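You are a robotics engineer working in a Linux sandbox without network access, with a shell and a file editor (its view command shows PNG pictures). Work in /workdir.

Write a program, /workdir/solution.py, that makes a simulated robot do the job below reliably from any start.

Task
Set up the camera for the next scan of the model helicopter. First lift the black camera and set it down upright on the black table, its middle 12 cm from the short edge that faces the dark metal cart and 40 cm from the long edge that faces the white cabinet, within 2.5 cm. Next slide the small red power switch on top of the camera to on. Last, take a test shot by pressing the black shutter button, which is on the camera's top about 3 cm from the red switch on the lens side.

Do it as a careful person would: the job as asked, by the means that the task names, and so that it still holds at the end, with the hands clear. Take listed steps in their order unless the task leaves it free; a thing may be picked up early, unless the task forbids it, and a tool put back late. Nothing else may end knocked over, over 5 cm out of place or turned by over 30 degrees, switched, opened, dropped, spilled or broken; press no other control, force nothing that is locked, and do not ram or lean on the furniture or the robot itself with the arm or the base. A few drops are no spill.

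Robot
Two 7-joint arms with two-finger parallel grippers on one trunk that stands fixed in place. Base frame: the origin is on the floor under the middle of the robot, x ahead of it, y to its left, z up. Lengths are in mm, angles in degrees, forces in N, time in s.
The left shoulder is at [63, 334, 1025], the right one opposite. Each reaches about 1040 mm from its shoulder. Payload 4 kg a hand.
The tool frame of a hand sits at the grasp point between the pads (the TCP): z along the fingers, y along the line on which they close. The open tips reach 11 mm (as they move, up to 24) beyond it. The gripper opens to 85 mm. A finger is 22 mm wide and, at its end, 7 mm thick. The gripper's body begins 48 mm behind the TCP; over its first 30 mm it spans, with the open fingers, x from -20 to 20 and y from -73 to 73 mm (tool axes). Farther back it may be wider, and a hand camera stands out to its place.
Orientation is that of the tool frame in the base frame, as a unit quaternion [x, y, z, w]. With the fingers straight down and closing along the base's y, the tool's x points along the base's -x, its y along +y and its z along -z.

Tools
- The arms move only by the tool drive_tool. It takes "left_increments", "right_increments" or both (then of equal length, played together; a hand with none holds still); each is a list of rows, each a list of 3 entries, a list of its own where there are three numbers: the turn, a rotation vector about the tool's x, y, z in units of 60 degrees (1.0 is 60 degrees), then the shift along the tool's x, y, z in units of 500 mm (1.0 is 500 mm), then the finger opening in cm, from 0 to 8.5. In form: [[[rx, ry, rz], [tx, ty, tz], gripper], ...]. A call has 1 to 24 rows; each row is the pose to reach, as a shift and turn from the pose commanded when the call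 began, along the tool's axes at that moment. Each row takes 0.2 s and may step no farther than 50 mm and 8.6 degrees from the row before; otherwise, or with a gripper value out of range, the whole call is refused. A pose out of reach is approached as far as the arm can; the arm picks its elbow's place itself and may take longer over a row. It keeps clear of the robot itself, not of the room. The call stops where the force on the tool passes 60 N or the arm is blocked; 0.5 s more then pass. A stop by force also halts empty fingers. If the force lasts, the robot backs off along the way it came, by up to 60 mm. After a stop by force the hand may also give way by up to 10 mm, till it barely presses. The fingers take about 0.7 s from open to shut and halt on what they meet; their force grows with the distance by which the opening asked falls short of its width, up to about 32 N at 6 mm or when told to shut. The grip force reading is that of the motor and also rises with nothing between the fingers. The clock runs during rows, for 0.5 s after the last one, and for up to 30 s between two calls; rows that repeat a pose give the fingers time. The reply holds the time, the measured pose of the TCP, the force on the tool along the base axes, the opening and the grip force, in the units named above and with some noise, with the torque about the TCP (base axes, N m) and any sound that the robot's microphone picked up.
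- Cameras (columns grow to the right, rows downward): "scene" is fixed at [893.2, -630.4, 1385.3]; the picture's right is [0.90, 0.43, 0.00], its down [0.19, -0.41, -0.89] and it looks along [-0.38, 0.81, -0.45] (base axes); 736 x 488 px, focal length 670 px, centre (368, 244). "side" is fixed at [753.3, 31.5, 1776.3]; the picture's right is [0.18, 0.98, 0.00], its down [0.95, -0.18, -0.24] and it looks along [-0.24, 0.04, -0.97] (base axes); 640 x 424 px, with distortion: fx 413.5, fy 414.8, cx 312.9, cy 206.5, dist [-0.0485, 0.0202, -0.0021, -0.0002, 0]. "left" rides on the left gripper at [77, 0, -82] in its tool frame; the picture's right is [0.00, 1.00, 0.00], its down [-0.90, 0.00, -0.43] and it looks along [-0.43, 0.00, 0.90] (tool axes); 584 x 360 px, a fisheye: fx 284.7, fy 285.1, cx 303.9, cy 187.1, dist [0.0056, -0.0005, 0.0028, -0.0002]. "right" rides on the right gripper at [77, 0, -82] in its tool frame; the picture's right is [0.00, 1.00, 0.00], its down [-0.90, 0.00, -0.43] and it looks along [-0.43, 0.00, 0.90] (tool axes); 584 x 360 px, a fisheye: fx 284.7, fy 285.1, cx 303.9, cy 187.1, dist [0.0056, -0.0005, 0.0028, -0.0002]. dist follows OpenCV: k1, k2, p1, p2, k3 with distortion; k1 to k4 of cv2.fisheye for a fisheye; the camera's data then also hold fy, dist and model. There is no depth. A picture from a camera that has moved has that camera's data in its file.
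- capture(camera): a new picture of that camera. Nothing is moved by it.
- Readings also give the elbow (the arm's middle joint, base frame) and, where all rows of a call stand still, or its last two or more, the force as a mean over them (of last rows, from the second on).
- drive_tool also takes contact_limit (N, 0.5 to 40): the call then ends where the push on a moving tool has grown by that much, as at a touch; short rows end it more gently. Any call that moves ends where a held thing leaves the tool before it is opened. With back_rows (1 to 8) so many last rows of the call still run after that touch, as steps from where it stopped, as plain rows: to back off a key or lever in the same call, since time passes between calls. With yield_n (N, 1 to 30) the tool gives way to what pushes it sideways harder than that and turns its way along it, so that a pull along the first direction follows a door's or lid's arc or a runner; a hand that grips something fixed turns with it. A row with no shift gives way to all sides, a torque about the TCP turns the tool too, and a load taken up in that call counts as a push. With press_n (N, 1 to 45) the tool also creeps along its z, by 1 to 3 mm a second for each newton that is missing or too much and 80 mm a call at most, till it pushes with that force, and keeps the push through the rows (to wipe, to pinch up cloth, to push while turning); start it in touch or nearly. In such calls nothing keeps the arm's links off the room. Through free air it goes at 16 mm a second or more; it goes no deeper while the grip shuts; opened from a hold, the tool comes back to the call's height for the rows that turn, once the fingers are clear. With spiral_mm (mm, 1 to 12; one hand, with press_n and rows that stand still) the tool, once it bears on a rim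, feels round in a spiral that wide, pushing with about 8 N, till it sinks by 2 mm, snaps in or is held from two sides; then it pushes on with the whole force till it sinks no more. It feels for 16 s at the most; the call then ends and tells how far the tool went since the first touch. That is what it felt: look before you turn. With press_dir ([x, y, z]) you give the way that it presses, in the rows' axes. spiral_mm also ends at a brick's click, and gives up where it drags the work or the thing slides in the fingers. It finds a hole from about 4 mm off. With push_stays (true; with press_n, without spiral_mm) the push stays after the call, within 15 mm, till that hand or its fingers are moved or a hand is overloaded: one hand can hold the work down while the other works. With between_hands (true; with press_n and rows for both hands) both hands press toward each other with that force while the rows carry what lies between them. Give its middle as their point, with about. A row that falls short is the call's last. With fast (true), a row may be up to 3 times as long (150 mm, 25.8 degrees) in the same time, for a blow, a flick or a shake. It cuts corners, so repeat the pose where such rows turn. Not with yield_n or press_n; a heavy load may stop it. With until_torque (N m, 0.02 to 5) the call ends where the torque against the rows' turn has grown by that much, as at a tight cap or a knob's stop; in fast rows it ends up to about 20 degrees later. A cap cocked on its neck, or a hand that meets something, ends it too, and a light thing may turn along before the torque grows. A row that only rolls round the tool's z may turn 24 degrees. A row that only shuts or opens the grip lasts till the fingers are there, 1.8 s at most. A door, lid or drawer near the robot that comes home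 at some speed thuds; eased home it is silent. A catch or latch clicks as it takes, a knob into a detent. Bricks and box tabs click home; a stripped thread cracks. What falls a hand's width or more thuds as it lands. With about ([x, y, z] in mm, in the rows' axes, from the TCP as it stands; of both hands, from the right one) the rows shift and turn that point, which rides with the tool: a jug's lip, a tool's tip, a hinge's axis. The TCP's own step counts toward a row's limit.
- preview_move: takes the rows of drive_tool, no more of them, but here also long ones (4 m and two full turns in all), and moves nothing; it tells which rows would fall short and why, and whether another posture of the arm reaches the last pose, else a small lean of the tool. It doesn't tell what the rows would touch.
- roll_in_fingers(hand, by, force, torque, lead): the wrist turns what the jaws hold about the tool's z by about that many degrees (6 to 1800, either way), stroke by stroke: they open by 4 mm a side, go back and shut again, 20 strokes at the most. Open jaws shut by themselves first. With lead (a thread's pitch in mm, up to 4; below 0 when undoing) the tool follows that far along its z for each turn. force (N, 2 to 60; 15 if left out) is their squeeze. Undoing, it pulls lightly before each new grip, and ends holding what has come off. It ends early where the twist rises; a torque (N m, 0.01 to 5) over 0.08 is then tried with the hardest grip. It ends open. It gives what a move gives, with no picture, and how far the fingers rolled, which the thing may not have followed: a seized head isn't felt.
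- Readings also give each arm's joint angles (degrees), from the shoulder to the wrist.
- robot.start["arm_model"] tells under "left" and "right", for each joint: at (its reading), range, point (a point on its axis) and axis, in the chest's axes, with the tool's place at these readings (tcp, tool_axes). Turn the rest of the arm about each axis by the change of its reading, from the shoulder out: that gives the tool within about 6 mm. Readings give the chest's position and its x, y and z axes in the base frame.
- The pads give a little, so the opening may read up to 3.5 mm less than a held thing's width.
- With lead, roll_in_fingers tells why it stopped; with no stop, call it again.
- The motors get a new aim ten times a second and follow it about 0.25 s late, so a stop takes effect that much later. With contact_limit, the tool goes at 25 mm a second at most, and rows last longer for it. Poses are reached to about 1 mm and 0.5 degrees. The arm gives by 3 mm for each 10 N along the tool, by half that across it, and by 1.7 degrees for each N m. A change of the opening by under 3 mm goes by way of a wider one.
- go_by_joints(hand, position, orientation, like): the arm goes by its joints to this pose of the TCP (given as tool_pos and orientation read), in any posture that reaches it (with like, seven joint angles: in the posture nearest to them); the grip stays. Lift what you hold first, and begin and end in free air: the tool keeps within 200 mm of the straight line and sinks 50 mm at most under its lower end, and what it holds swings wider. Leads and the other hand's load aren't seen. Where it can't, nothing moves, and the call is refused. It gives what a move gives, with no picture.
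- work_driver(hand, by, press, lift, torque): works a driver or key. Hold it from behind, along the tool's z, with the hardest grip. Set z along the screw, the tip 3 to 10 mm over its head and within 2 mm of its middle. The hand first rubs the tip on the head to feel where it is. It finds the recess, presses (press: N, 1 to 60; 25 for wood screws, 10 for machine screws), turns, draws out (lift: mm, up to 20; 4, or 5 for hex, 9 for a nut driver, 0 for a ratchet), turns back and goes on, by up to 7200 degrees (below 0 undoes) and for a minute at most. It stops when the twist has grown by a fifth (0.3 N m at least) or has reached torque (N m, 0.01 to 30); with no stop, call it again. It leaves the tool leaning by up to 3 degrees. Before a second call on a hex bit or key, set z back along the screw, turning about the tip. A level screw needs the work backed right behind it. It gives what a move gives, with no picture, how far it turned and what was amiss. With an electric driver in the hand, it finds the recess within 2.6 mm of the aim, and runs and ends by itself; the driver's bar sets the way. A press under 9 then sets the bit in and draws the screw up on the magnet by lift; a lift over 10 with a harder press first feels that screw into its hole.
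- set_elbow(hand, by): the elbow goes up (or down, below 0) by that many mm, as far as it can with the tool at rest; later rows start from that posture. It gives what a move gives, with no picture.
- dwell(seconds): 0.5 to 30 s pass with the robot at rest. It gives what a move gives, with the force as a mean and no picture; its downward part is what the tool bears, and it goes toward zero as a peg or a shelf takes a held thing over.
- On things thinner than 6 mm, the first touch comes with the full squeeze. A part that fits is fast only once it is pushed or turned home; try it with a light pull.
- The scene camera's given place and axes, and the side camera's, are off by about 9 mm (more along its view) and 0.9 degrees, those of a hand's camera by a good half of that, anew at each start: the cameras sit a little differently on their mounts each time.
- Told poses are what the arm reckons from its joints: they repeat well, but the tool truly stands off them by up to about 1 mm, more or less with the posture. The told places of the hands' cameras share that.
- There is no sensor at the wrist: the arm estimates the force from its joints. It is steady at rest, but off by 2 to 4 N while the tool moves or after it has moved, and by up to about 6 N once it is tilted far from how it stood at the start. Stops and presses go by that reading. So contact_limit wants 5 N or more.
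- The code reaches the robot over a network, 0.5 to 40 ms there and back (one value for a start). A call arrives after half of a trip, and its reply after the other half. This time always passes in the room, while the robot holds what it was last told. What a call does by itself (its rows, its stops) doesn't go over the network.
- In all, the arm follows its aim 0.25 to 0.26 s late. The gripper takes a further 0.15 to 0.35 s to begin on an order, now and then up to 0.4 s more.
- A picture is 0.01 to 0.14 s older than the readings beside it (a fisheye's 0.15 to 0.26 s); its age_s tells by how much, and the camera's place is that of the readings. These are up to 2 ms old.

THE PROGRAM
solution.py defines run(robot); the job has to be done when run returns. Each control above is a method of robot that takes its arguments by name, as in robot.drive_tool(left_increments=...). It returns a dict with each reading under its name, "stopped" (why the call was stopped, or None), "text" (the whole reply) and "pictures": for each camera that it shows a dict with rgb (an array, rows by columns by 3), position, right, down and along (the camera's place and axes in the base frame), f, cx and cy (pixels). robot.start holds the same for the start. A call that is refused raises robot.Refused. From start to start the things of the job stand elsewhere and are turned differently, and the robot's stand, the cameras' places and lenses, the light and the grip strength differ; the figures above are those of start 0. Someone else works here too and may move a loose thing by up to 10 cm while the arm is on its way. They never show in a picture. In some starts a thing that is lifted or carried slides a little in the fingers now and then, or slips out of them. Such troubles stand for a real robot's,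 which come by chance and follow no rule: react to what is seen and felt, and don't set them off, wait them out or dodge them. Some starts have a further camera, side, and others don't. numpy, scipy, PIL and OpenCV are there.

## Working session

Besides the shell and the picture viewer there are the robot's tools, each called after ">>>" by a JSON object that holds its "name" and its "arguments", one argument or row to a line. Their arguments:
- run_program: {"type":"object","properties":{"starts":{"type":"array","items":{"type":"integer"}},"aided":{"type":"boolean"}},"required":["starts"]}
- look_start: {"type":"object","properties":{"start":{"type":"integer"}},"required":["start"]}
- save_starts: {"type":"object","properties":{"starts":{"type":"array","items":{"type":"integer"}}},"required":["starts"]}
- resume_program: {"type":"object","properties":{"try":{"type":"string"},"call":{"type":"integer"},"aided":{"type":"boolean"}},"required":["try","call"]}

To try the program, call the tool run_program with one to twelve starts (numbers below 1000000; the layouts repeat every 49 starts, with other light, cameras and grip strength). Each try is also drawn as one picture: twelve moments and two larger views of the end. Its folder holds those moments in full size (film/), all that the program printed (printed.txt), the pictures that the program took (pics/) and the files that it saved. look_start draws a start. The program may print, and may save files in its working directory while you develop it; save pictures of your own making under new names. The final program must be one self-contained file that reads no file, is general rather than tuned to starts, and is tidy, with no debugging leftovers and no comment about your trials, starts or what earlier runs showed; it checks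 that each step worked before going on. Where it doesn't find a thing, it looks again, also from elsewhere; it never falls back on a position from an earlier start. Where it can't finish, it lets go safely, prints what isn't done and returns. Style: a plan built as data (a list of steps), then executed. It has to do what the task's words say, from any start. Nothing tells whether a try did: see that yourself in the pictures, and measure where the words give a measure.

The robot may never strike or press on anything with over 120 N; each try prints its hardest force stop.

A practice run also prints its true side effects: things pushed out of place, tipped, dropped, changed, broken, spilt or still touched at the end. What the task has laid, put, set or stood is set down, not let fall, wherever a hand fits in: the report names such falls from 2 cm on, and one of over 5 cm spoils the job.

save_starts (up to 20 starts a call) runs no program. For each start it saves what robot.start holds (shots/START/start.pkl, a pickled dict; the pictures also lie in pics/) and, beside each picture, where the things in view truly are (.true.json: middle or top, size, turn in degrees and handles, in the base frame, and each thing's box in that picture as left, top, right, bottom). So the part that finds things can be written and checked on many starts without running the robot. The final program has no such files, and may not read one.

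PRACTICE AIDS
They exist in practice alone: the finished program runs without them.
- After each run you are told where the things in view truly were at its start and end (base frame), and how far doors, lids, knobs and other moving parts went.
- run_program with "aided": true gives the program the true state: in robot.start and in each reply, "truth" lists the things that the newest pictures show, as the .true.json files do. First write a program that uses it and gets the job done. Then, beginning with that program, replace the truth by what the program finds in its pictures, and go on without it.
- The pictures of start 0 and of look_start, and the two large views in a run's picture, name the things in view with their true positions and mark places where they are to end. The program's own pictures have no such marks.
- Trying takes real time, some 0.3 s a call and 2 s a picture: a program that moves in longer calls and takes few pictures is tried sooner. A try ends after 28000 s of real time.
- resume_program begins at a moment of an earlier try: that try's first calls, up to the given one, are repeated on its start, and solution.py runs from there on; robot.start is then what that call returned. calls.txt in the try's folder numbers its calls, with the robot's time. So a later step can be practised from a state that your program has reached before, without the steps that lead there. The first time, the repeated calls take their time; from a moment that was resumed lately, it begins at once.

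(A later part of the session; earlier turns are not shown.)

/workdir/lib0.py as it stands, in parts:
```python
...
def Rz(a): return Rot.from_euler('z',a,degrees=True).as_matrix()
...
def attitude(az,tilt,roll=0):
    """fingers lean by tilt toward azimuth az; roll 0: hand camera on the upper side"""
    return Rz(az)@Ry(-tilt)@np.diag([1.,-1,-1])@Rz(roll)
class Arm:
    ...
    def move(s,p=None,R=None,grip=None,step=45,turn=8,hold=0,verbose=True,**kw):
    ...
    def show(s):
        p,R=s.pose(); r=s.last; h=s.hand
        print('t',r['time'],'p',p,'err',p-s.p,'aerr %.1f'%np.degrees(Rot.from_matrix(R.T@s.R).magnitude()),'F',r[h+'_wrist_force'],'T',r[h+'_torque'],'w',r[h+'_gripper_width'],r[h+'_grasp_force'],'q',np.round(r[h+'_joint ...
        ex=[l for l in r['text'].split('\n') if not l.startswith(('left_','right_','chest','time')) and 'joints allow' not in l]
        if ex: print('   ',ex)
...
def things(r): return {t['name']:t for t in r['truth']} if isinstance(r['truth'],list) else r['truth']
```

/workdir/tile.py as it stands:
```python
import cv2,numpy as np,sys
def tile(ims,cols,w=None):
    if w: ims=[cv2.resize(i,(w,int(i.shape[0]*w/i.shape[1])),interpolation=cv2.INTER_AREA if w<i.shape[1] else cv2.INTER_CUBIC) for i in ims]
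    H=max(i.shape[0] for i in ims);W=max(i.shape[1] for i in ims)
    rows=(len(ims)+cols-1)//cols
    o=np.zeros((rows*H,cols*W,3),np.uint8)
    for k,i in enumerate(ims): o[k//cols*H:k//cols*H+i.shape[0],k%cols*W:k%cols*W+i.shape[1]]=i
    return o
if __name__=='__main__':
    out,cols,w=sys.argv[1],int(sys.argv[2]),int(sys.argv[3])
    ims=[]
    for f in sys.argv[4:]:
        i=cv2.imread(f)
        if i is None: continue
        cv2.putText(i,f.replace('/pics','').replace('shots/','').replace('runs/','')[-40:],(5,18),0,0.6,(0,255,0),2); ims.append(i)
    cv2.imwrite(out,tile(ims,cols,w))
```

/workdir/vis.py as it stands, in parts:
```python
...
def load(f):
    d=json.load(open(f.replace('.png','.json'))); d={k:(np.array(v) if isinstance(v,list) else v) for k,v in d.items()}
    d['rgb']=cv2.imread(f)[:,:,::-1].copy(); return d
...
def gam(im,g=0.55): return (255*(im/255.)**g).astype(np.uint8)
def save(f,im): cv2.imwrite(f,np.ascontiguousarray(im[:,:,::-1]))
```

View /workdir/v/a.png

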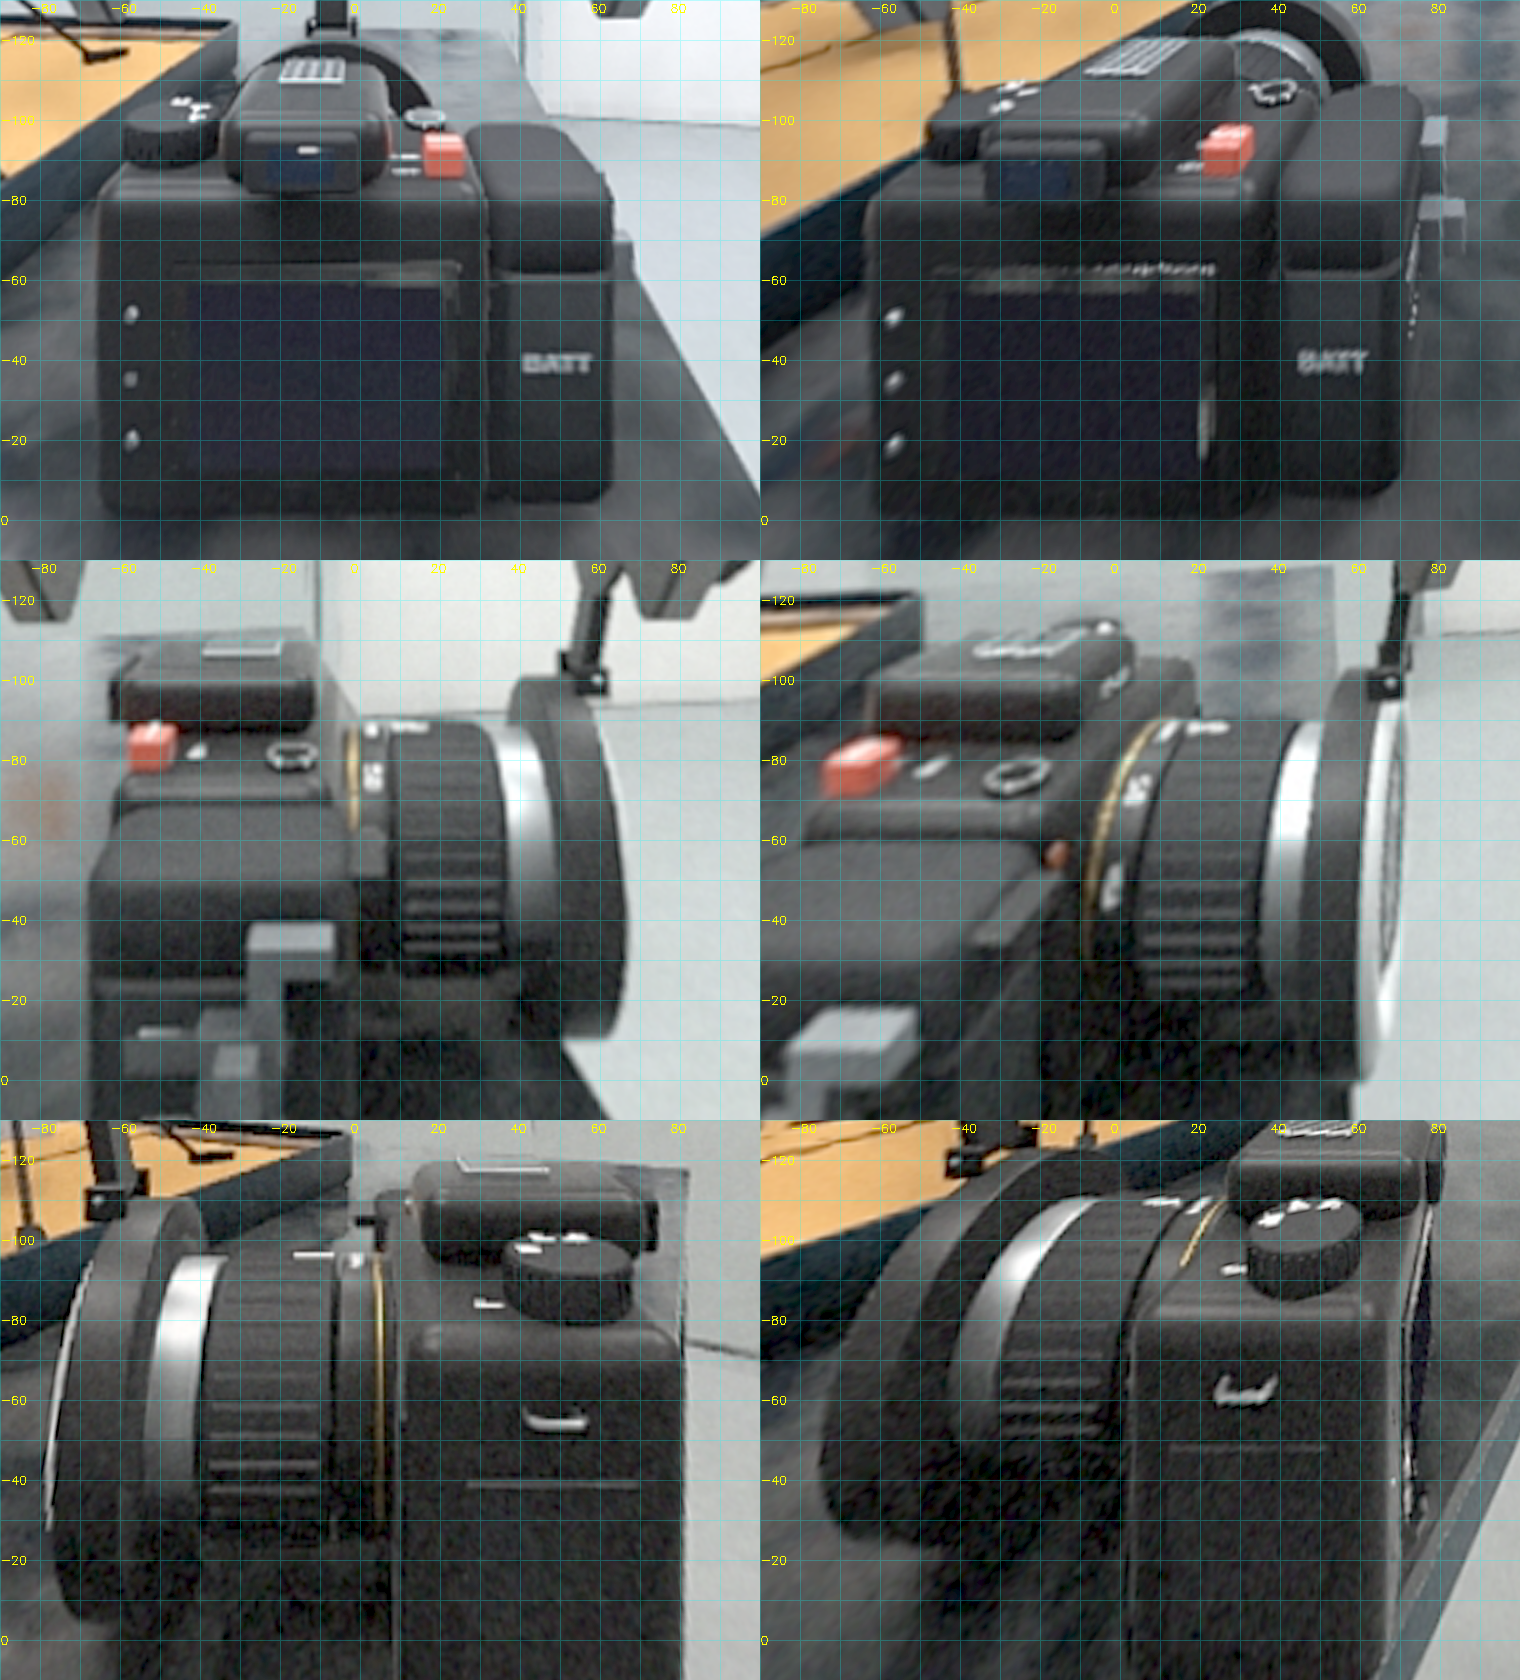

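```bash
cd /workdir; cat >> lib0.py <<'E'
def truth(robot,cam='right'):
    T=things(robot.capture(camera=cam))
    return T
def campose(T):
    c=np.array(T['camera']['centre'])
    A=[];B=[]
    for n,uv in (('camera',(0,0)),('mode dial',(-41.2,53.9)),('shutter button',(-17.1,-21.2)),('battery lid latch',(-20.6,-75.2)),('lens flap',(75.3,14.2)),('zoom ring',(25.2,14.2))):
        if n in T: A.append(uv);B.append(T[n]['centre'][:2])
    A=np.array(A,float);B=np.array(B,float); a=A-A.mean(0);b=B-B.mean(0)
    yaw=np.degrees(np.arctan2((a[:,0]*b[:,1]-a[:,1]*b[:,0]).sum(),(a*b).sum()))
    o=B.mean(0)-Rz(yaw)[:2,:2]@A.mean(0)
    return np.array([*o,750.]),yaw
E
cat > e3.py <<'E'
def run(robot):
    T=things(robot.start); o,yaw=campose(T); print(o,yaw)
    l=Arm(robot,'left'); l.move([300,480,1200],verbose=False); a=Arm(robot,'right')
    a.move([450,-150,1130],attitude(0,0,-90),verbose=False)
    a.move([450,-150,1100],attitude(20,20,0),verbose=False)
    R=attitude(yaw+90,45); p=o+Rz(yaw)@[-34,-22.2,88.7]
    a.move(p-R[:,2]*50+[0,0,60],R,grip=74); a.move(p-R[:,2]*40,R); robot.capture(camera='right')
    a.move(p,step=10,contact_limit=8)
    r=robot.dwell(seconds=1); print(r['right_wrist_force'],r['right_torque']); robot.capture(camera='right')
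    a.move(grip=0); print(truth(robot)['camera'])
    a.move(p+[0,0,40],step=10); print(truth(robot)['camera'])
    a.last=robot.dwell(seconds=3); a.show()
    print(truth(robot,'scene')['camera'])
    g=np.array([*T['black table']['top'][:2],750])+[19,-865,0]; y2=-45
    R2=attitude(y2+90,45); off=Rz(y2)@[-34,-22.2,88.7+40]
    a.move(np.array([o[0]+60,g[1]-55,750])+off,R2,step=20,turn=4)
    a.move(g+[-10,-55,0]+off,R2,step=20,turn=4); print(truth(robot)['camera']); robot.capture(camera='side')
    a.move(g+off,R2,step=20,turn=4); print(truth(robot)['camera']); robot.capture(camera='scene'); robot.capture(camera='side')
    a.move(g+off-[0,0,30],R2,step=10)
    a.move(g+off-[0,0,48],R2,step=3,contact_limit=6);print(truth(robot)['camera'])
    a.move(grip=72); a.move(a.p-R2[:,2]*50,step=15); print(truth(robot)['camera'])
E
cat lib0.py e3.py > solution.py
```

```text
(no output)
```

>>> {"name": "run_program", "arguments": {
  "starts": [2],
  "aided": true
}}

```text
start 2: the program ran to its end; ended at 37 s after 29 calls; force stops 0; side effects: none; picture: runs/008_start2/film.png
truly, at the start (base frame, mm): camera middle [494.0, 30.0, 804.0], turned 37.0 degrees; black table top [818.0, 935.0, 750.0], turned -90.0 degrees; camera power switch middle [444.0, 59.0, 843.0], slid to 0.0 (shut 0.0, open 10.0); shutter button middle [467.0, 31.0, 839.0], slid to -0.0 (shut 0.0, open 2.0); lens flap middle [551.0, -21.0, 900.0], turned to 170.0 degrees (shut 0.0, open 170.0); mode dial middle [512.0, 96.0, 844.0], turned to 0.0 degrees (shut 0.0, open 120.0); battery lid middle [436.0, 20.0, 827.0], turned to -0.0 degrees (shut 0.0, open 110.0); battery lid latch middle [422.0, 1.0, 806.0], slid to 0.0 (shut 0.0, open 14.0); zoom ring middle [521.0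, 19.0, 800.0], turned to 0.0 degrees (shut 0.0, open 70.0)
truly, at the end (base frame, mm): camera middle [838.0, 70.0, 804.0], turned 45.0 degrees; black table top [818.0, 935.0, 750.0], turned -90.0 degrees; camera power switch middle [785.0, 92.0, 843.0], slid to 0.0 (shut 0.0, open 10.0); shutter button middle [811.0, 68.0, 839.0], slid to -0.0 (shut 0.0, open 2.0); battery lid middle [782.0, 53.0, 827.0], turned to -0.0 degrees (shut 0.0, open 110.0); battery lid latch middle [770.0, 32.0, 806.0], slid to 0.0 (shut 0.0, open 14.0); mode dial middle [847.0, 138.0, 844.0], turned to 0.0 degrees (shut 0.0, open 120.0); zoom ring middle [866.0, 63.0, 800.0], turned to 0.0 degrees (shut 0.0, open 70.0); lens flap middle [901.0, 27.0, 900.0], turned to 170.0 degrees (shut 0.0, open 170.0); model helicopter middle [835.0, 390.0, 886.0], turned -78.0 degrees; lower rotor middle [841.0, 387.0, 913.0], turned to -0.0 degrees (shut 0.0, open 360.0); upper rotor middle [845.0, 385.0, 944.0], turned to 0.0 degrees (shut 0.0, open 360.0); rotor switch middle [860.0, 400.0, 885.0], slid to 0.0 (shut 0.0, open 12.0); wooden board middle [807.0, 406.0, 768.0], turned -91.0 degrees; black tray middle [807.0, 406.0, 772.0], turned -91.0 degrees
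truly, parts that move: camera power switch slides from 0 (shut) to 10 (open) mm: 0 at the start, 0 to 0 on the way, 0 at the end; shutter button slides from 0 (shut) to 2 (open) mm: -0 at the start, -0 to -0 on the way, -0 at the end; lens flap turns from 0 (shut) to 170 (open) degrees: 170 at the start, 169.9 to 170 on the way, 170 at the end; mode dial turns from 0 (shut) to 120 (open) degrees: 0 at the start, 0 to 0 on the way, 0 at the end; battery lid turns from 0 (shut) to 110 (open) degrees: -0 at the start, -0 to -0 on the way, -0 at the end; battery lid latch slides from 0 (shut) to 14 (open) mm: 0 at the start, 0 to 0 on the way, 0 at the end; zoom ring turns from 0 (shut) to 70 (open) degrees: 0 at the start, 0 to 0 on the way, 0 at the end; lower rotor turns from 0 (shut) to 360 (open) degrees: -0 at the start, -0 to -0 on the way, -0 at the end
.3  0.1] aerr 0.1 F [1.1, -2.2, -7.9] T [0.01, 0.62, 0.29] w 61.9 32.7 q [ 76.  34.  39. 129.  28. -26. -43.] el [ 126.  -99. 1370.] stop None []
{'name': 'camera', 'centre': [495.0, 29.0, 844.0], 'size': [140.0, 134.0, 108.0], 'yaw': 37.0, 'tilt': 0, 'foot_top_z': [789.0, 898.0]}
t 25.1 p [514.4  23.  877.7] err [-0.  -0.3 -1. ] aerr 0.1 F [1.1, -0.1, -9.0] T [-0.14, 0.71, 0.07] w 61.9 32.2 q [ 56.  35.  31. 123.  49. -31. -46.] el [ 202. -133. 1369.] stop None []
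t 29.2 p [787.   23.8 879.4] err [-0.3  0.5  0.7] aerr 0.2 F [0.6, -0.9, -9.0] T [-0.16, 0.47, 0.06] w 61.9 32.4 q [  32.   56.   28.   69.  101.  -37. -100.] el [ 360. -146. 1256.] stop None []
{'name': 'camera', 'centre': [827.0, 15.0, 842.0], 'size': [140.0, 134.0, 108.0], 'yaw': 45.0, 'tilt': 3, 'foot_top_z': [783.0, 900.0]}
t 30.4 p [795.1  76.3 861.2] err [ -2.2  -2.  -17.5] aerr 1.5 F [1.6, -0.8, -6.8] T [-0.3, 0.79, 0.19] w 61.9 32.3 q [  37.   62.   32.   60.  105.  -37. -112.] el [ 362. -112. 1221.] stop None []
{'name': 'camera', 'centre': [835.0, 66.0, 823.0], 'size': [140.0, 134.0, 108.0], 'yaw': 45.0, 'tilt': 4, 'foot_top_z': [763.0, 883.0]}
t 31.6 p [795.9  78.  842. ] err [-1.4 -0.3 -6.7] aerr 0.7 F [0.4, -2.4, -7.5] T [0.06, 0.55, 0.31] w 61.9 32.4 q [  36.   63.   29.   61.  102.  -35. -108.] el [ 368. -114. 1212.] stop None []
t 33.4 p [797.6  78.  840.9] err [0. 0. 0.] aerr 0.0 F [1.1, -2.0, -4.0] T [-0.02, 0.45, 0.38] w 61.9 31.7 q [  36.   63.   28.   62.  100.  -34. -105.] el [ 370. -116. 1213.] stop stopped in row 6 (right hand): the force on the tool changed by as much as was asked; the commanded pose now lies on the row's line, as far along as the tool got []
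    ["stopped in row 6 (right hand): the force on the tool changed by as much as was asked; the commanded pose now lies on the row's line, as far along as the tool got"]
{'name': 'camera', 'centre': [838.0, 69.0, 804.0], 'size': [140.0, 134.0, 108.0], 'yaw': 45.0, 'tilt': 1, 'foot_top_z': [748.0, 860.0]}
t 35.8 p [796.9  77.  837.5] err [-0.7 -1.  -3.4] aerr 0.3 F [1.1, -1.9, 2.3] T [0.03, 0.16, 0.25] w 72.4 0.0 q [  36.   63.   28.   62.  100.  -34. -105.] el [ 371. -116. 1212.] stop None []
t 37.1 p [772.5  53.  872.9] err [-0.1  0.  -3.4] aerr 0.3 F [1.2, -1.0, 0.2] T [0.02, 0.19, 0.17] w 72.4 0.1 q [  36.   56.   27.   71.   99.  -34. -100.] el [ 350. -130. 1255.] stop None []
{'name': 'camera', 'centre': [838.0, 70.0, 804.0], 'size': [140.0, 134.0, 108.0], 'yaw': 45.0, 'tilt': 0, 'foot_top_z': [750.0, 858.0]}
```

```bash
cd /workdir; cat runs/008_start2/printed.txt | cut -c1-260; ls runs/008_start2/pics/*.png runs/008_start2/film
```

```text
[494.2  30.3 750. ] -52.62146892625586
t 12.2 p [428.   22.9 934.9] err [0.2 0.5 0.8] aerr 0.4 F [0.7, -1.6, 0.8] T [0.05, 0.27, 0.12] w 74.5 0.0 q [ 83.  22.  44. 132.  31. -16. -43.] el [  87. -169. 1413.] stop None []
t 13.3 p [433.6  25.6 866.7] err [ 0.2 -1.1 -0.3] aerr 0.2 F [1.1, -1.3, 2.3] T [-0.12, 0.25, 0.2] w 74.5 0.1 q [ 79.  36.  43. 135.  25. -32. -42.] el [ 114.  -86. 1363.] stop None []
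t 15.4 p [456.   44.2 838.8] err [0.1 0.4 0.1] aerr 0.1 F [0.1, -2.6, 2.4] T [0.08, 0.32, 0.01] w 74.5 0.1 q [ 76.  42.  40. 130.  24. -34. -44.] el [ 137.  -55. 1334.] stop None []
[0.5, -2.4, 2.2] [0.03, 0.35, 0.02]
t 18.7 p [456.2  43.7 839.3] err [ 0.3 -0.1  0.6] aerr 0.3 F [0.3, -0.1, 1.1] T [0.02, 0.29, 0.19] w 61.9 32.7 q [ 75.  42.  40. 130.  25. -34. -44.] el [ 139.  -57. 1335.] stop None []
{'name': 'camera', 'centre': [496.0, 29.0, 804.0], 'size': [140.0, 134.0, 108.0], 'yaw': 37.0, 'tilt': 0, 'foot_top_z': [750.0, 858.0]}
t 20.3 p [455.5  43.6 879. ] err [-0.4 -0.2  0.3] aerr 0.1 F [1.6, -1.2, -8.2] T [0.09, 0.59, 0.26] w 61.9 32.1 q [ 76.  34.  39. 129.  28. -26. -43.] el [ 126.  -99. 1371.] stop None []
{'name': 'camera', 'centre': [495.0, 29.0, 844.0], 'size': [140.0, 134.0, 108.0], 'yaw': 37.0, 'tilt': 0, 'foot_top_z': [789.0, 898.0]}
t 23.8 p [455.6  43.5 878.8] err [-0.3 -0.3  0.1] aerr 0.1 F [1.1, -2.2, -7.9] T [0.01, 0.62, 0.29] w 61.9 32.7 q [ 76.  34.  39. 129.  28. -26. -43.] el [ 126.  -99. 1370.] stop None []
{'name': 'camera', 'centre': [495.0, 29.0, 844.0], 'size': [140.0, 134.0, 108.0], 'yaw': 37.0, 'tilt': 0, 'foot_top_z': [789.0, 898.0]}
t 25.1 p [514.4  23.  877.7] err [-0.  -0.3 -1. ] aerr 0.1 F [1.1, -0.1, -9.0] T [-0.14, 0.71, 0.07] w 61.9 32.2 q [ 56.  35.  31. 123.  49. -31. -46.] el [ 202. -133. 1369.] stop None []
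t 29.2 p [787.   23.8 879.4] err [-0.3  0.5  0.7] aerr 0.2 F [0.6, -0.9, -9.0] T [-0.16, 0.47, 0.06] w 61.9 32.4 q [  32.   56.   28.   69.  101.  -37. -100.] el [ 360. -146. 1256.] stop None []
{'name': 'camera', 'centre': [827.0, 15.0, 842.0], 'size': [140.0, 134.0, 108.0], 'yaw': 45.0, 'tilt': 3, 'foot_top_z': [783.0, 900.0]}
t 30.4 p [795.1  76.3 861.2] err [ -2.2  -2.  -17.5] aerr 1.5 F [1.6, -0.8, -6.8] T [-0.3, 0.79, 0.19] w 61.9 32.3 q [  37.   62.   32.   60.  105.  -37. -112.] el [ 362. -112. 1221.] stop None []
{'name': 'camera', 'centre': [835.0, 66.0, 823.0], 'size': [140.0, 134.0, 108.0], 'yaw': 45.0, 'tilt': 4, 'foot_top_z': [763.0, 883.0]}
t 31.6 p [795.9  78.  842. ] err [-1.4 -0.3 -6.7] aerr 0.7 F [0.4, -2.4, -7.5] T [0.06, 0.55, 0.31] w 61.9 32.4 q [  36.   63.   29.   61.  102.  -35. -108.] el [ 368. -114. 1212.] stop None []
t 33.4 p [797.6  78.  840.9] err [0. 0. 0.] aerr 0.0 F [1.1, -2.0, -4.0] T [-0.02, 0.45, 0.38] w 61.9 31.7 q [  36.   63.   28.   62.  100.  -34. -105.] el [ 370. -116. 1213.] stop stopped in row 6 (right hand): the force on the tool changed by as much as was 
    ["stopped in row 6 (right hand): the force on the tool changed by as much as was asked; the commanded pose now lies on the row's line, as far along as the tool got"]
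{'name': 'camera', 'centre': [838.0, 69.0, 804.0], 'size': [140.0, 134.0, 108.0], 'yaw': 45.0, 'tilt': 1, 'foot_top_z': [748.0, 860.0]}
t 35.8 p [796.9  77.  837.5] err [-0.7 -1.  -3.4] aerr 0.3 F [1.1, -1.9, 2.3] T [0.03, 0.16, 0.25] w 72.4 0.0 q [  36.   63.   28.   62.  100.  -34. -105.] el [ 371. -116. 1212.] stop None []
t 37.1 p [772.5  53.  872.9] err [-0.1  0.  -3.4] aerr 0.3 F [1.2, -1.0, 0.2] T [0.02, 0.19, 0.17] w 72.4 0.1 q [  36.   56.   27.   71.   99.  -34. -100.] el [ 350. -130. 1255.] stop None []
{'name': 'camera', 'centre': [838.0, 70.0, 804.0], 'size': [140.0, 134.0, 108.0], 'yaw': 45.0, 'tilt': 0, 'foot_top_z': [750.0, 858.0]}
runs/008_start2/pics/000_left.png
runs/008_start2/pics/000_right.png
runs/008_start2/pics/000_scene.png
runs/008_start2/pics/000_side.png
runs/008_start2/pics/008_right.png
runs/008_start2/pics/011_right.png
runs/008_start2/pics/014_right.png
runs/008_start2/pics/016_right.png
runs/008_start2/pics/019_scene.png
runs/008_start2/pics/023_right.png
runs/008_start2/pics/024_side.png
runs/008_start2/pics/026_right.png
runs/008_start2/pics/027_scene.png
runs/008_start2/pics/028_side.png
runs/008_start2/pics/031_right.png
runs/008_start2/pics/035_right.png

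runs/008_start2/film:
00_0s.png
01_7s.png
02_12s.png
03_12s.png
04_19s.png
05_24s.png
06_24s.png
07_29s.png
08_30s.png
09_30s.png
10_36s.png
11_37s.png
```

View /workdir/runs/008_start2/film.png

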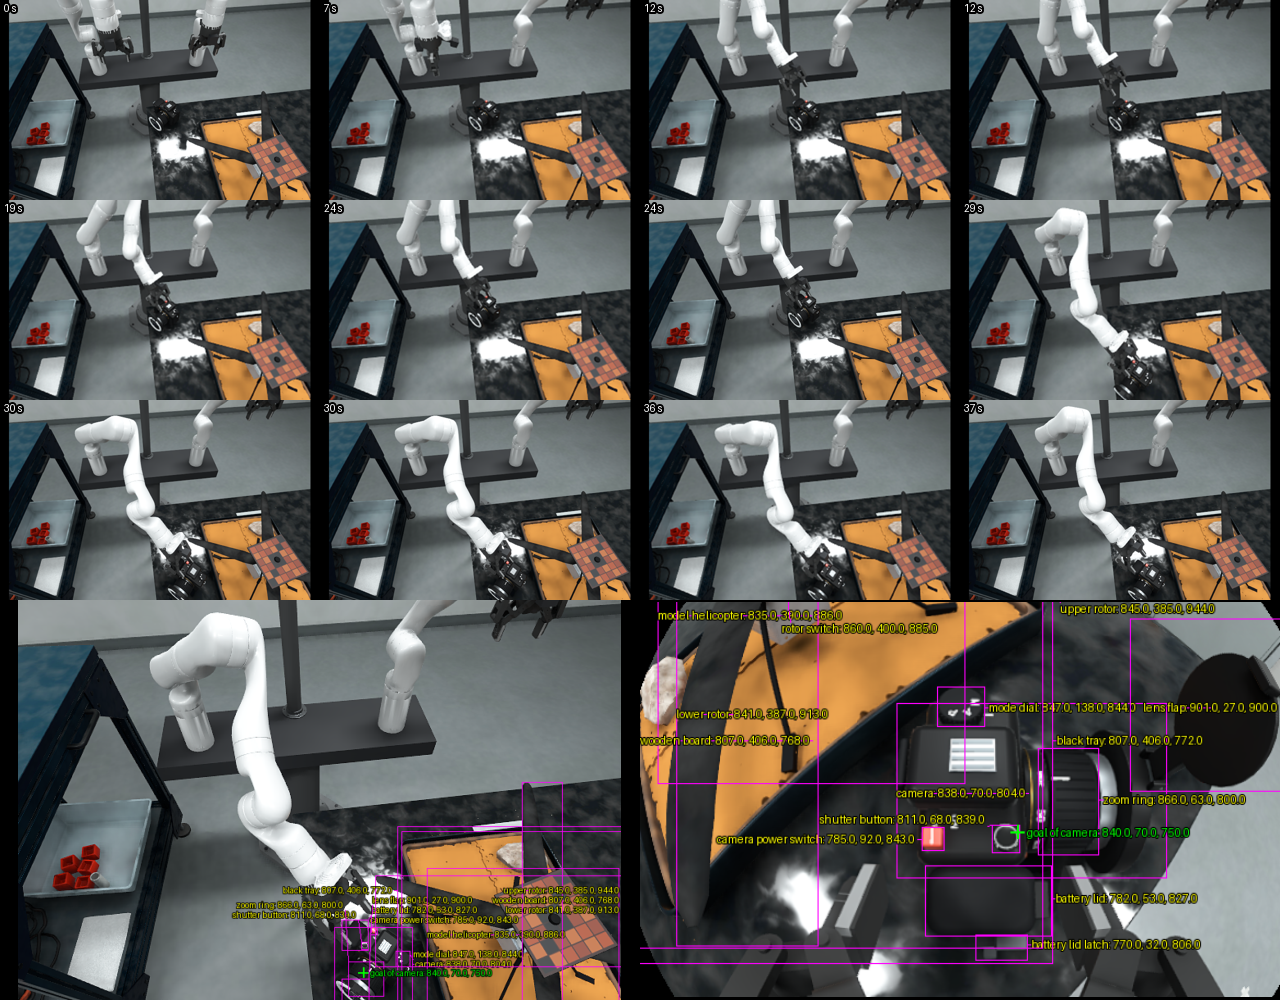

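```bash
cd /workdir; D=runs/008_start2/pics; python3 - <<'E'
from vis import *
from tile import tile
D='runs/008_start2/pics/'
ims=[gam(load(D+f)['rgb'],0.7) for f in ('011_right.png','014_right.png','023_right.png','026_right.png')]
a=tile(ims,2,900)
b=tile([gam(load(D+'019_scene.png')['rgb'][150:330,280:500],0.7),gam(load(D+'027_scene.png')['rgb'][308:488,330:550],0.7)],2,900)
save('v/a.png',np.vstack([a,b]))
E
cat runs/008_start2/calls.txt | tr '\n' ';'
```

```text
1 3.9 s drive_tool;2 6.8 s drive_tool;3 9.3 s drive_tool;4 12.2 s drive_tool;5 13.3 s drive_tool;6 13.3 s capture;7 15.4 s drive_tool;8 16.9 s dwell;9 16.9 s capture;10 18.7 s drive_tool;11 18.7 s capture;12 20.3 s drive_tool;13 20.3 s capture;14 23.8 s dwell;15 23.8 s capture;16 25.1 s drive_tool;17 29.2 s drive_tool;18 29.2 s capture;19 29.3 s capture;20 30.4 s drive_tool;21 30.4 s capture;22 30.4 s capture;23 30.4 s capture;24 31.6 s drive_tool;25 33.4 s drive_tool;26 33.4 s capture;27 35.8 s drive_tool;28 37.1 s drive_tool;29 37.1 s capture;
```

View /workdir/v/a.png

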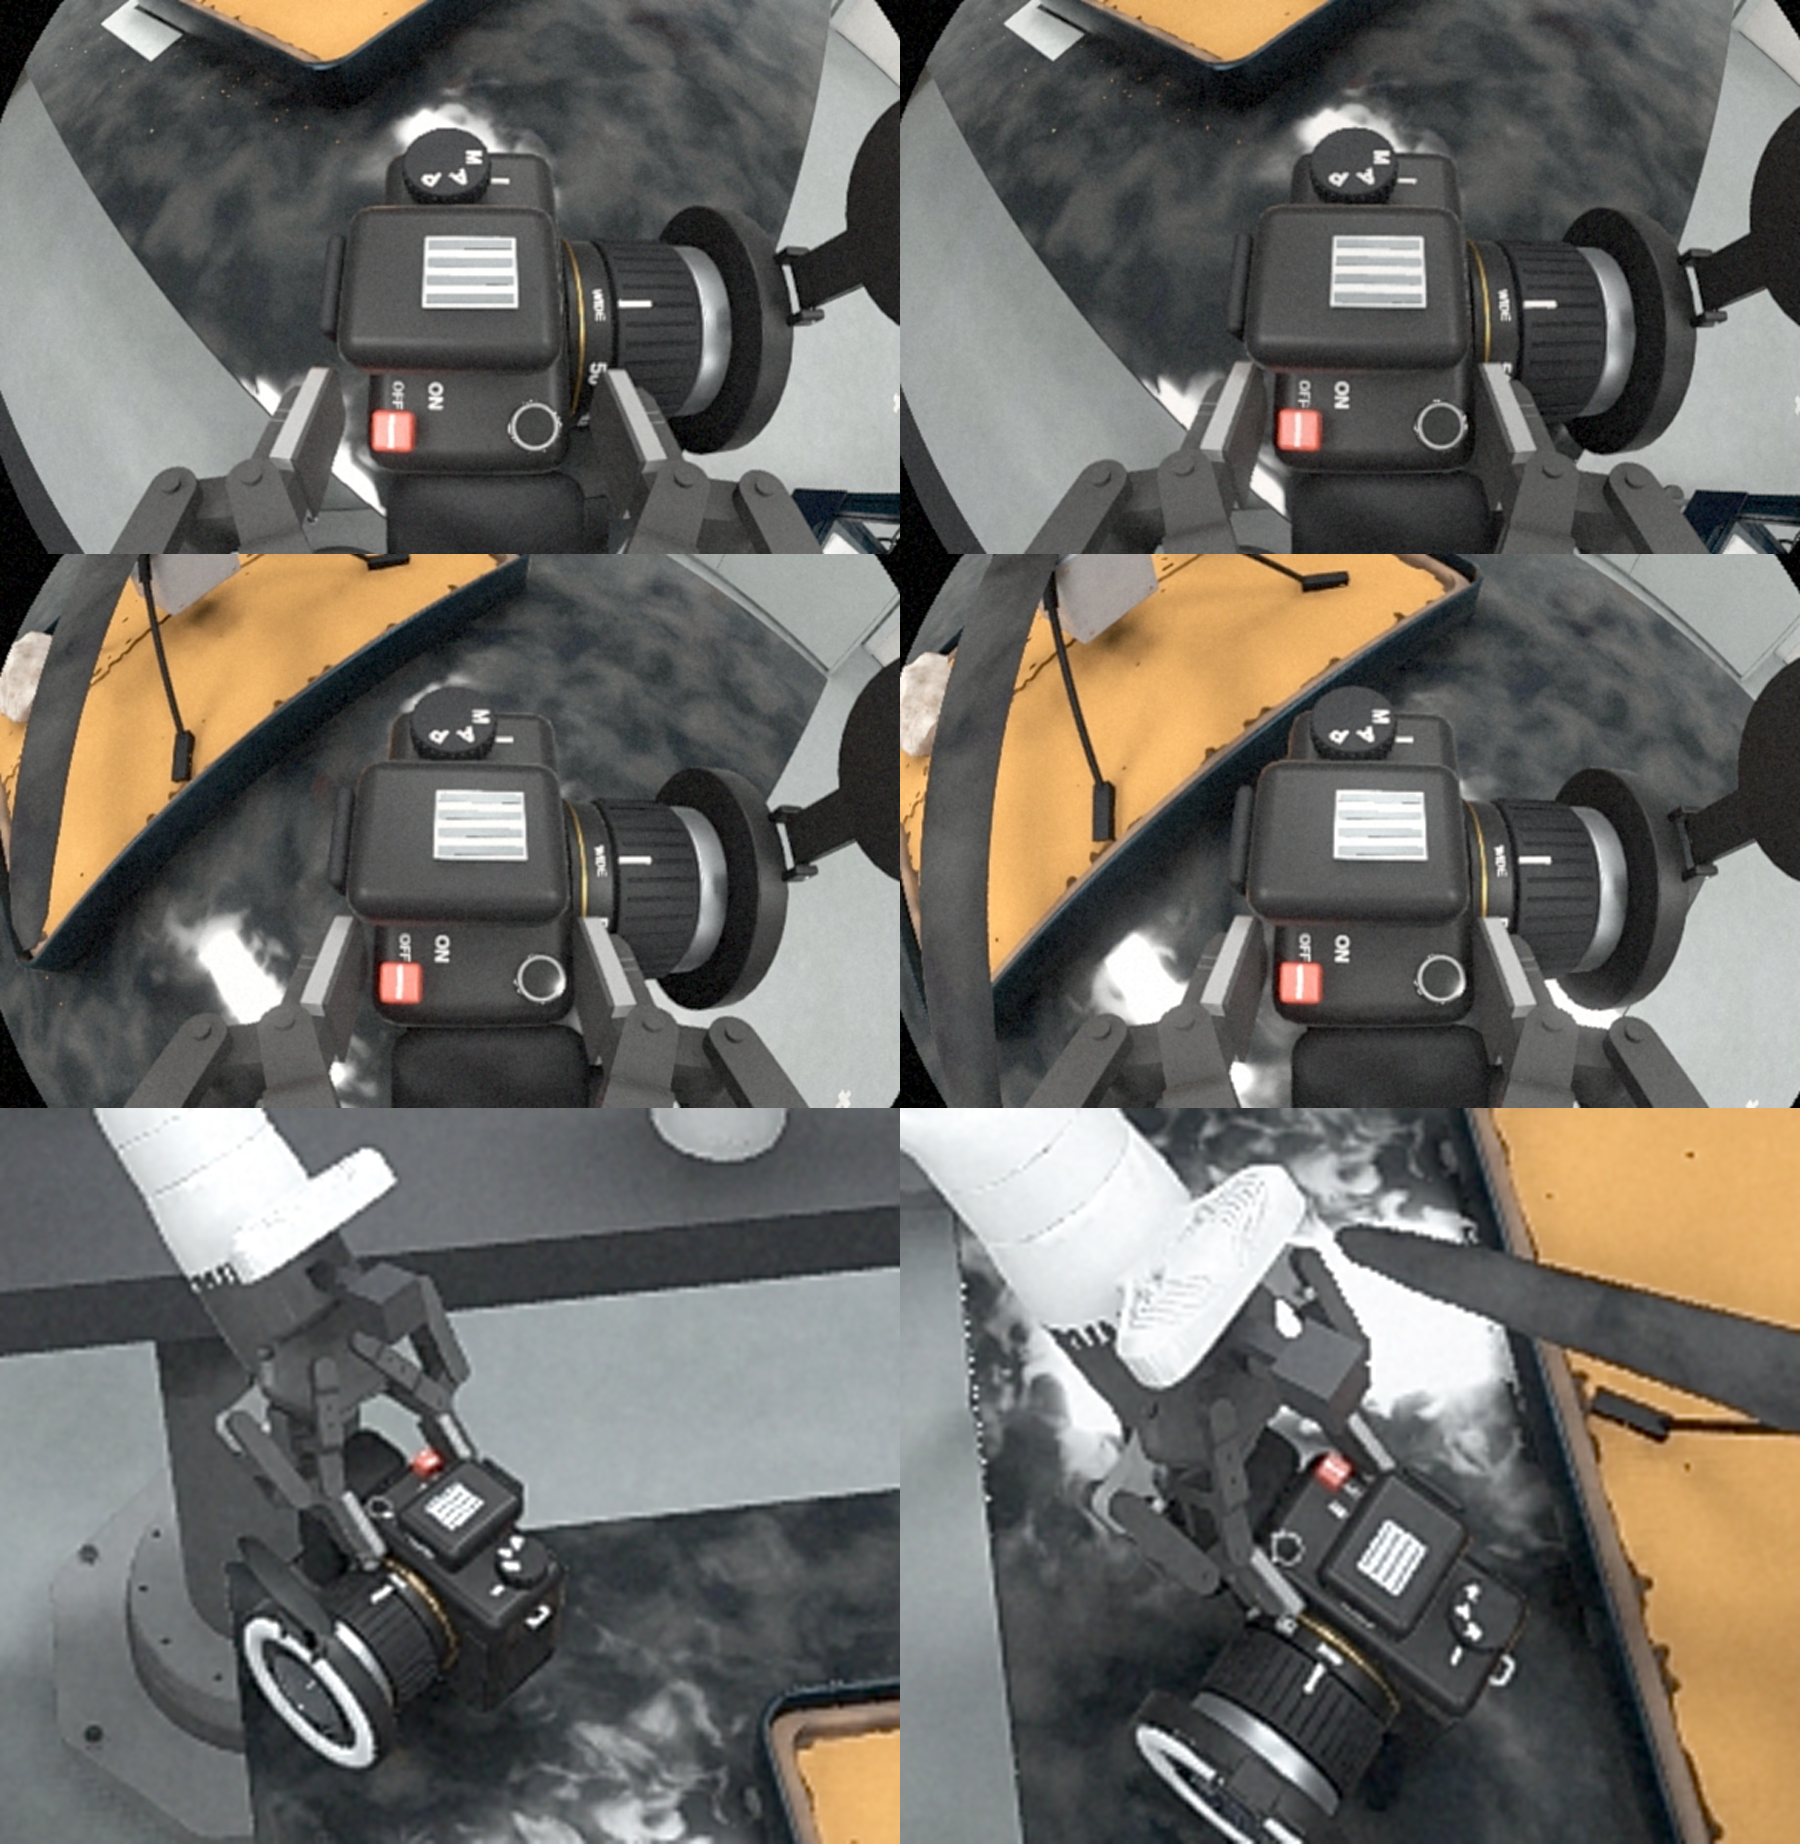

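```bash
cd /workdir; cat > e4.py <<'E'
def run(robot):
    a=Arm(robot,'right'); a.grip=0
    def dw(t=1):
        a.last=robot.dwell(seconds=t); a.show()
    p0=a.p.copy()
    for k in range(1,5):
        a.move(p0+np.array([10,55,0])*k/4,step=20); dw()
    a.move(a.p+[15,0,0]); dw()
    a.move(a.p+[15,0,0]); dw()
    a.move(a.p+[20,0,0]); dw(); print(a.last['text'])
E
cat lib0.py e4.py > solution.py
```

```text
(no output)
```

>>> {"name": "resume_program", "arguments": {
  "try": "runs/008_start2",
  "call": 17,
  "aided": true
}}

```text
start 2: the program ran to its end; ended at 47 s after 14 calls; force stops 0; side effects: camera is still touched; picture: runs/009_start2/film.png
truly, at the start (base frame, mm): camera middle [494.0, 30.0, 804.0], turned 37.0 degrees; black table top [818.0, 935.0, 750.0], turned -90.0 degrees; camera power switch middle [444.0, 59.0, 843.0], slid to 0.0 (shut 0.0, open 10.0); shutter button middle [467.0, 31.0, 839.0], slid to -0.0 (shut 0.0, open 2.0); lens flap middle [551.0, -21.0, 900.0], turned to 170.0 degrees (shut 0.0, open 170.0); mode dial middle [512.0, 96.0, 844.0], turned to 0.0 degrees (shut 0.0, open 120.0); battery lid middle [436.0, 20.0, 827.0], turned to -0.0 degrees (shut 0.0, open 110.0); battery lid latch middle [422.0, 1.0, 806.0], slid to 0.0 (shut 0.0, open 14.0); zoom ring middle [521.0, 19.0, 800.0], turned to 0.0 degrees (shut 0.0, open 70.0)
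truly, at the end (base frame, mm): camera middle [881.0, 65.0, 806.0], turned 45.0 degrees; black table top [818.0, 935.0, 750.0], turned -90.0 degrees; camera power switch middle [829.0, 86.0, 847.0], slid to 0.0 (shut 0.0, open 10.0); shutter button middle [856.0, 62.0, 842.0], slid to -0.0 (shut 0.0, open 2.0); battery lid middle [826.0, 47.0, 830.0], turned to -0.0 degrees (shut 0.0, open 110.0); battery lid latch middle [813.0, 27.0, 810.0], slid to 0.0 (shut 0.0, open 14.0); mode dial middle [892.0, 132.0, 847.0], turned to 0.0 degrees (shut 0.0, open 120.0); zoom ring middle [908.0, 58.0, 800.0], turned to -0.0 degrees (shut 0.0, open 70.0); lens flap middle [948.0, 20.0, 897.0], turned to 169.8 degrees (shut 0.0, open 170.0); model helicopter middle [835.0, 390.0, 886.0], turned -78.0 degrees; lower rotor middle [841.0, 387.0, 913.0], turned to -0.0 degrees (shut 0.0, open 360.0); upper rotor middle [845.0, 385.0, 944.0], turned to 0.0 degrees (shut 0.0, open 360.0); rotor switch middle [860.0, 400.0, 885.0], slid to 0.0 (shut 0.0, open 12.0); wooden board middle [807.0, 406.0, 768.0], turned -91.0 degrees; black tray middle [807.0, 406.0, 772.0], turned -91.0 degrees
truly, parts that move: camera power switch slides from 0 (shut) to 10 (open) mm: 0 at the start, 0 to 0 on the way, 0 at the end; shutter button slides from 0 (shut) to 2 (open) mm: -0 at the start, -0 to -0 on the way, -0 at the end; lens flap turns from 0 (shut) to 170 (open) degrees: 170 at the start, 169.8 to 170 on the way, 169.8 at the end; mode dial turns from 0 (shut) to 120 (open) degrees: 0 at the start, 0 to 0 on the way, 0 at the end; battery lid turns from 0 (shut) to 110 (open) degrees: -0 at the start, -0 to -0 on the way, -0 at the end; battery lid latch slides from 0 (shut) to 14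 (open) mm: 0 at the start, 0 to 0 on the way, 0 at the end; zoom ring turns from 0 (shut) to 70 (open) degrees: 0 at the start, 0 to 0 on the way, -0 at the end; lower rotor turns from 0 (shut) to 360 (open) degrees: -0 at the start, -0 to -0 on the way, -0 at the end
ded pose is now the measured one []
    ['stops so far: 2', 'stopped in row 2 (right hand): the arm was blocked; the commanded pose is now the measured one']
t 40.1 p [792.   73.9 848.7] err [-0.1  0.1 -0.5] aerr 0.1 F [1.2, -0.7, -7.8] T [-0.03, 0.43, 0.11] w 61.9 32.5 q [  37.   63.   34.   58.  108.  -40. -116.] el [ 364. -107. 1211.] stop None []
    ['stops so far: 2']
t 40.8 p [807.7  74.  848.5] err [ 0.6  0.2 -0.7] aerr 0.3 F [0.8, -1.5, -6.0] T [-0.03, 0.34, 0.25] w 61.9 32.1 q [  36.   65.   34.   54.  108.  -42. -119.] el [ 374. -110. 1197.] stop None []
    ['stops so far: 2']
t 42.3 p [807.2  73.8 848.1] err [ 0.1  0.  -1.1] aerr 0.4 F [0.4, -1.4, -5.7] T [0.04, 0.32, 0.14] w 61.9 32.2 q [  36.   65.   34.   54.  108.  -41. -119.] el [ 374. -109. 1198.] stop None []
    ['stops so far: 2']
t 43.0 p [822.4  72.8 847.2] err [ 0.3 -1.  -2. ] aerr 0.4 F [0.6, -2.4, -5.6] T [0.21, 0.23, -0.03] w 61.9 32.3 q [  35.   68.   36.   49.  109.  -43. -122.] el [ 384. -113. 1183.] stop None []
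    ['stops so far: 2']
t 44.5 p [821.6  73.4 846.1] err [-0.5 -0.4 -3.1] aerr 0.3 F [1.9, -2.3, -6.8] T [0.15, 0.35, 0.14] w 61.9 32.3 q [  35.   67.   36.   49.  109.  -43. -122.] el [ 384. -112. 1183.] stop None []
    ['stops so far: 2']
t 45.2 p [842.4  71.2 842.8] err [ 0.3 -2.6 -6.4] aerr 0.7 F [0.8, -3.5, -1.8] T [-0.18, 0.02, 0.3] w 61.9 32.2 q [  33.   71.   37.   42.  111.  -45. -126.] el [ 398. -119. 1160.] stop None []
    ['stops so far: 2']
t 46.8 p [841.1  74.2 845.3] err [-1.   0.4 -3.9] aerr 0.7 F [2.6, -2.0, -5.5] T [0.0, 0.76, 0.36] w 61.9 32.4 q [  33.   71.   38.   40.  112.  -47. -129.] el [ 400. -120. 1157.] stop None []
    ['stops so far: 2']
time: 46.8
left_tool_pos: [299.9, 479.8, 1199.4]
left_orientation: [0.001, 1.0, 0.001, -0.003]
left_wrist_force: [0.7, -0.8, 0.9]
left_mean force: [0.7, -0.66, 0.88]
left_torque: [0.0, 0.0, 0.08]
left_gripper_width: 85.0
left_grasp_force: 0.0
left_joint angles: [-99.9, 29.2, -115.2, 80.2, 28.1, 110.9, 172.5]
left_elbow: [11.0, 524.1, 1395.0]
right_tool_pos: [841.1, 74.2, 845.3]
right_orientation: [0.869, 0.356, 0.316, -0.135]
right_wrist_force: [2.6, -2.0, -5.5]
right_mean force: [0.65, -2.48, -3.96]
right_torque: [0.0, 0.76, 0.36]
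right_gripper_width: 61.9
right_grasp_force: 32.4
right_joint angles: [32.6, 71.2, 38.1, 39.6, 111.5, -47.4, -128.6]
right_elbow: [400.0, -119.9, 1157.2]
chest position: [0.3, 0.1, 1024.8]
chest axes: [[1.0, 0.0, -0.0002], [0.0, 1.0, 0.0], [0.0002, 0.0, 1.0]]
stops so far: 2
```

```bash
cd /workdir; grep '^t ' runs/009_start2/printed.txt | cut -c1-230|head -9; python3 - <<'E'
import pickle
d=pickle.load(open('shots/0/start.pkl','rb'))
E
```

```text
t 29.9 p [789.9  37.1 878.2] err [ 0.  -0.4 -1.4] aerr 0.1 F [1.0, -1.3, -9.7] T [-0.03, 0.47, 0.05] w 61.9 32.2 q [  34.   57.   29.   67.  102.  -37. -103.] el [ 360. -138. 1249.] stop None []
t 31.5 p [790.3  37.4 878.7] err [ 0.4 -0.1 -0.9] aerr 0.1 F [1.0, -1.5, -9.0] T [0.11, 0.51, 0.15] w 61.9 32.4 q [  34.   57.   29.   67.  102.  -37. -103.] el [ 360. -138. 1249.] stop None []
t 33.0 p [790.2  51.  869. ] err [ -2.2  -0.3 -10.6] aerr 1.0 F [2.0, -0.9, -7.4] T [-0.21, 0.84, 0.42] w 61.9 32.8 q [  35.   59.   30.   65.  103.  -37. -106.] el [ 361. -128. 1238.] stop None []
t 34.5 p [786.9  48.3 847.3] err [ -5.5  -3.  -32.3] aerr 2.3 F [2.3, -0.5, -5.9] T [-0.12, 0.69, 0.19] w 61.9 33.1 q [  35.   61.   30.   65.  102.  -37. -106.] el [ 366. -125. 1229.] stop None []
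t 35.7 p [788.6  62.8 846.5] err [0. 0. 0.] aerr 0.0 F [1.1, -2.0, -6.0] T [0.1, 0.22, 0.23] w 61.9 32.1 q [  36.   62.   30.   63.  103.  -36. -108.] el [ 365. -118. 1223.] stop stopped in row 1 (right hand): the arm was blocked;
t 37.2 p [788.8  62.4 846.6] err [ 0.2 -0.4  0.1] aerr 0.2 F [0.7, -1.5, -7.2] T [0.12, 0.24, 0.29] w 61.9 31.9 q [  36.   62.   30.   63.  103.  -37. -108.] el [ 365. -118. 1223.] stop None []
t 38.6 p [792.1  73.8 849.2] err [0. 0. 0.] aerr 0.0 F [0.4, -2.1, -7.1] T [0.19, 0.3, 0.17] w 61.9 32.9 q [  37.   63.   34.   58.  108.  -40. -116.] el [ 364. -107. 1211.] stop stopped in row 2 (right hand): the arm was blocked;
t 40.1 p [792.   73.9 848.7] err [-0.1  0.1 -0.5] aerr 0.1 F [1.2, -0.7, -7.8] T [-0.03, 0.43, 0.11] w 61.9 32.5 q [  37.   63.   34.   58.  108.  -40. -116.] el [ 364. -107. 1211.] stop None []
t 40.8 p [807.7  74.  848.5] err [ 0.6  0.2 -0.7] aerr 0.3 F [0.8, -1.5, -6.0] T [-0.03, 0.34, 0.25] w 61.9 32.1 q [  36.   65.   34.   54.  108.  -42. -119.] el [ 374. -110. 1197.] stop None []
```

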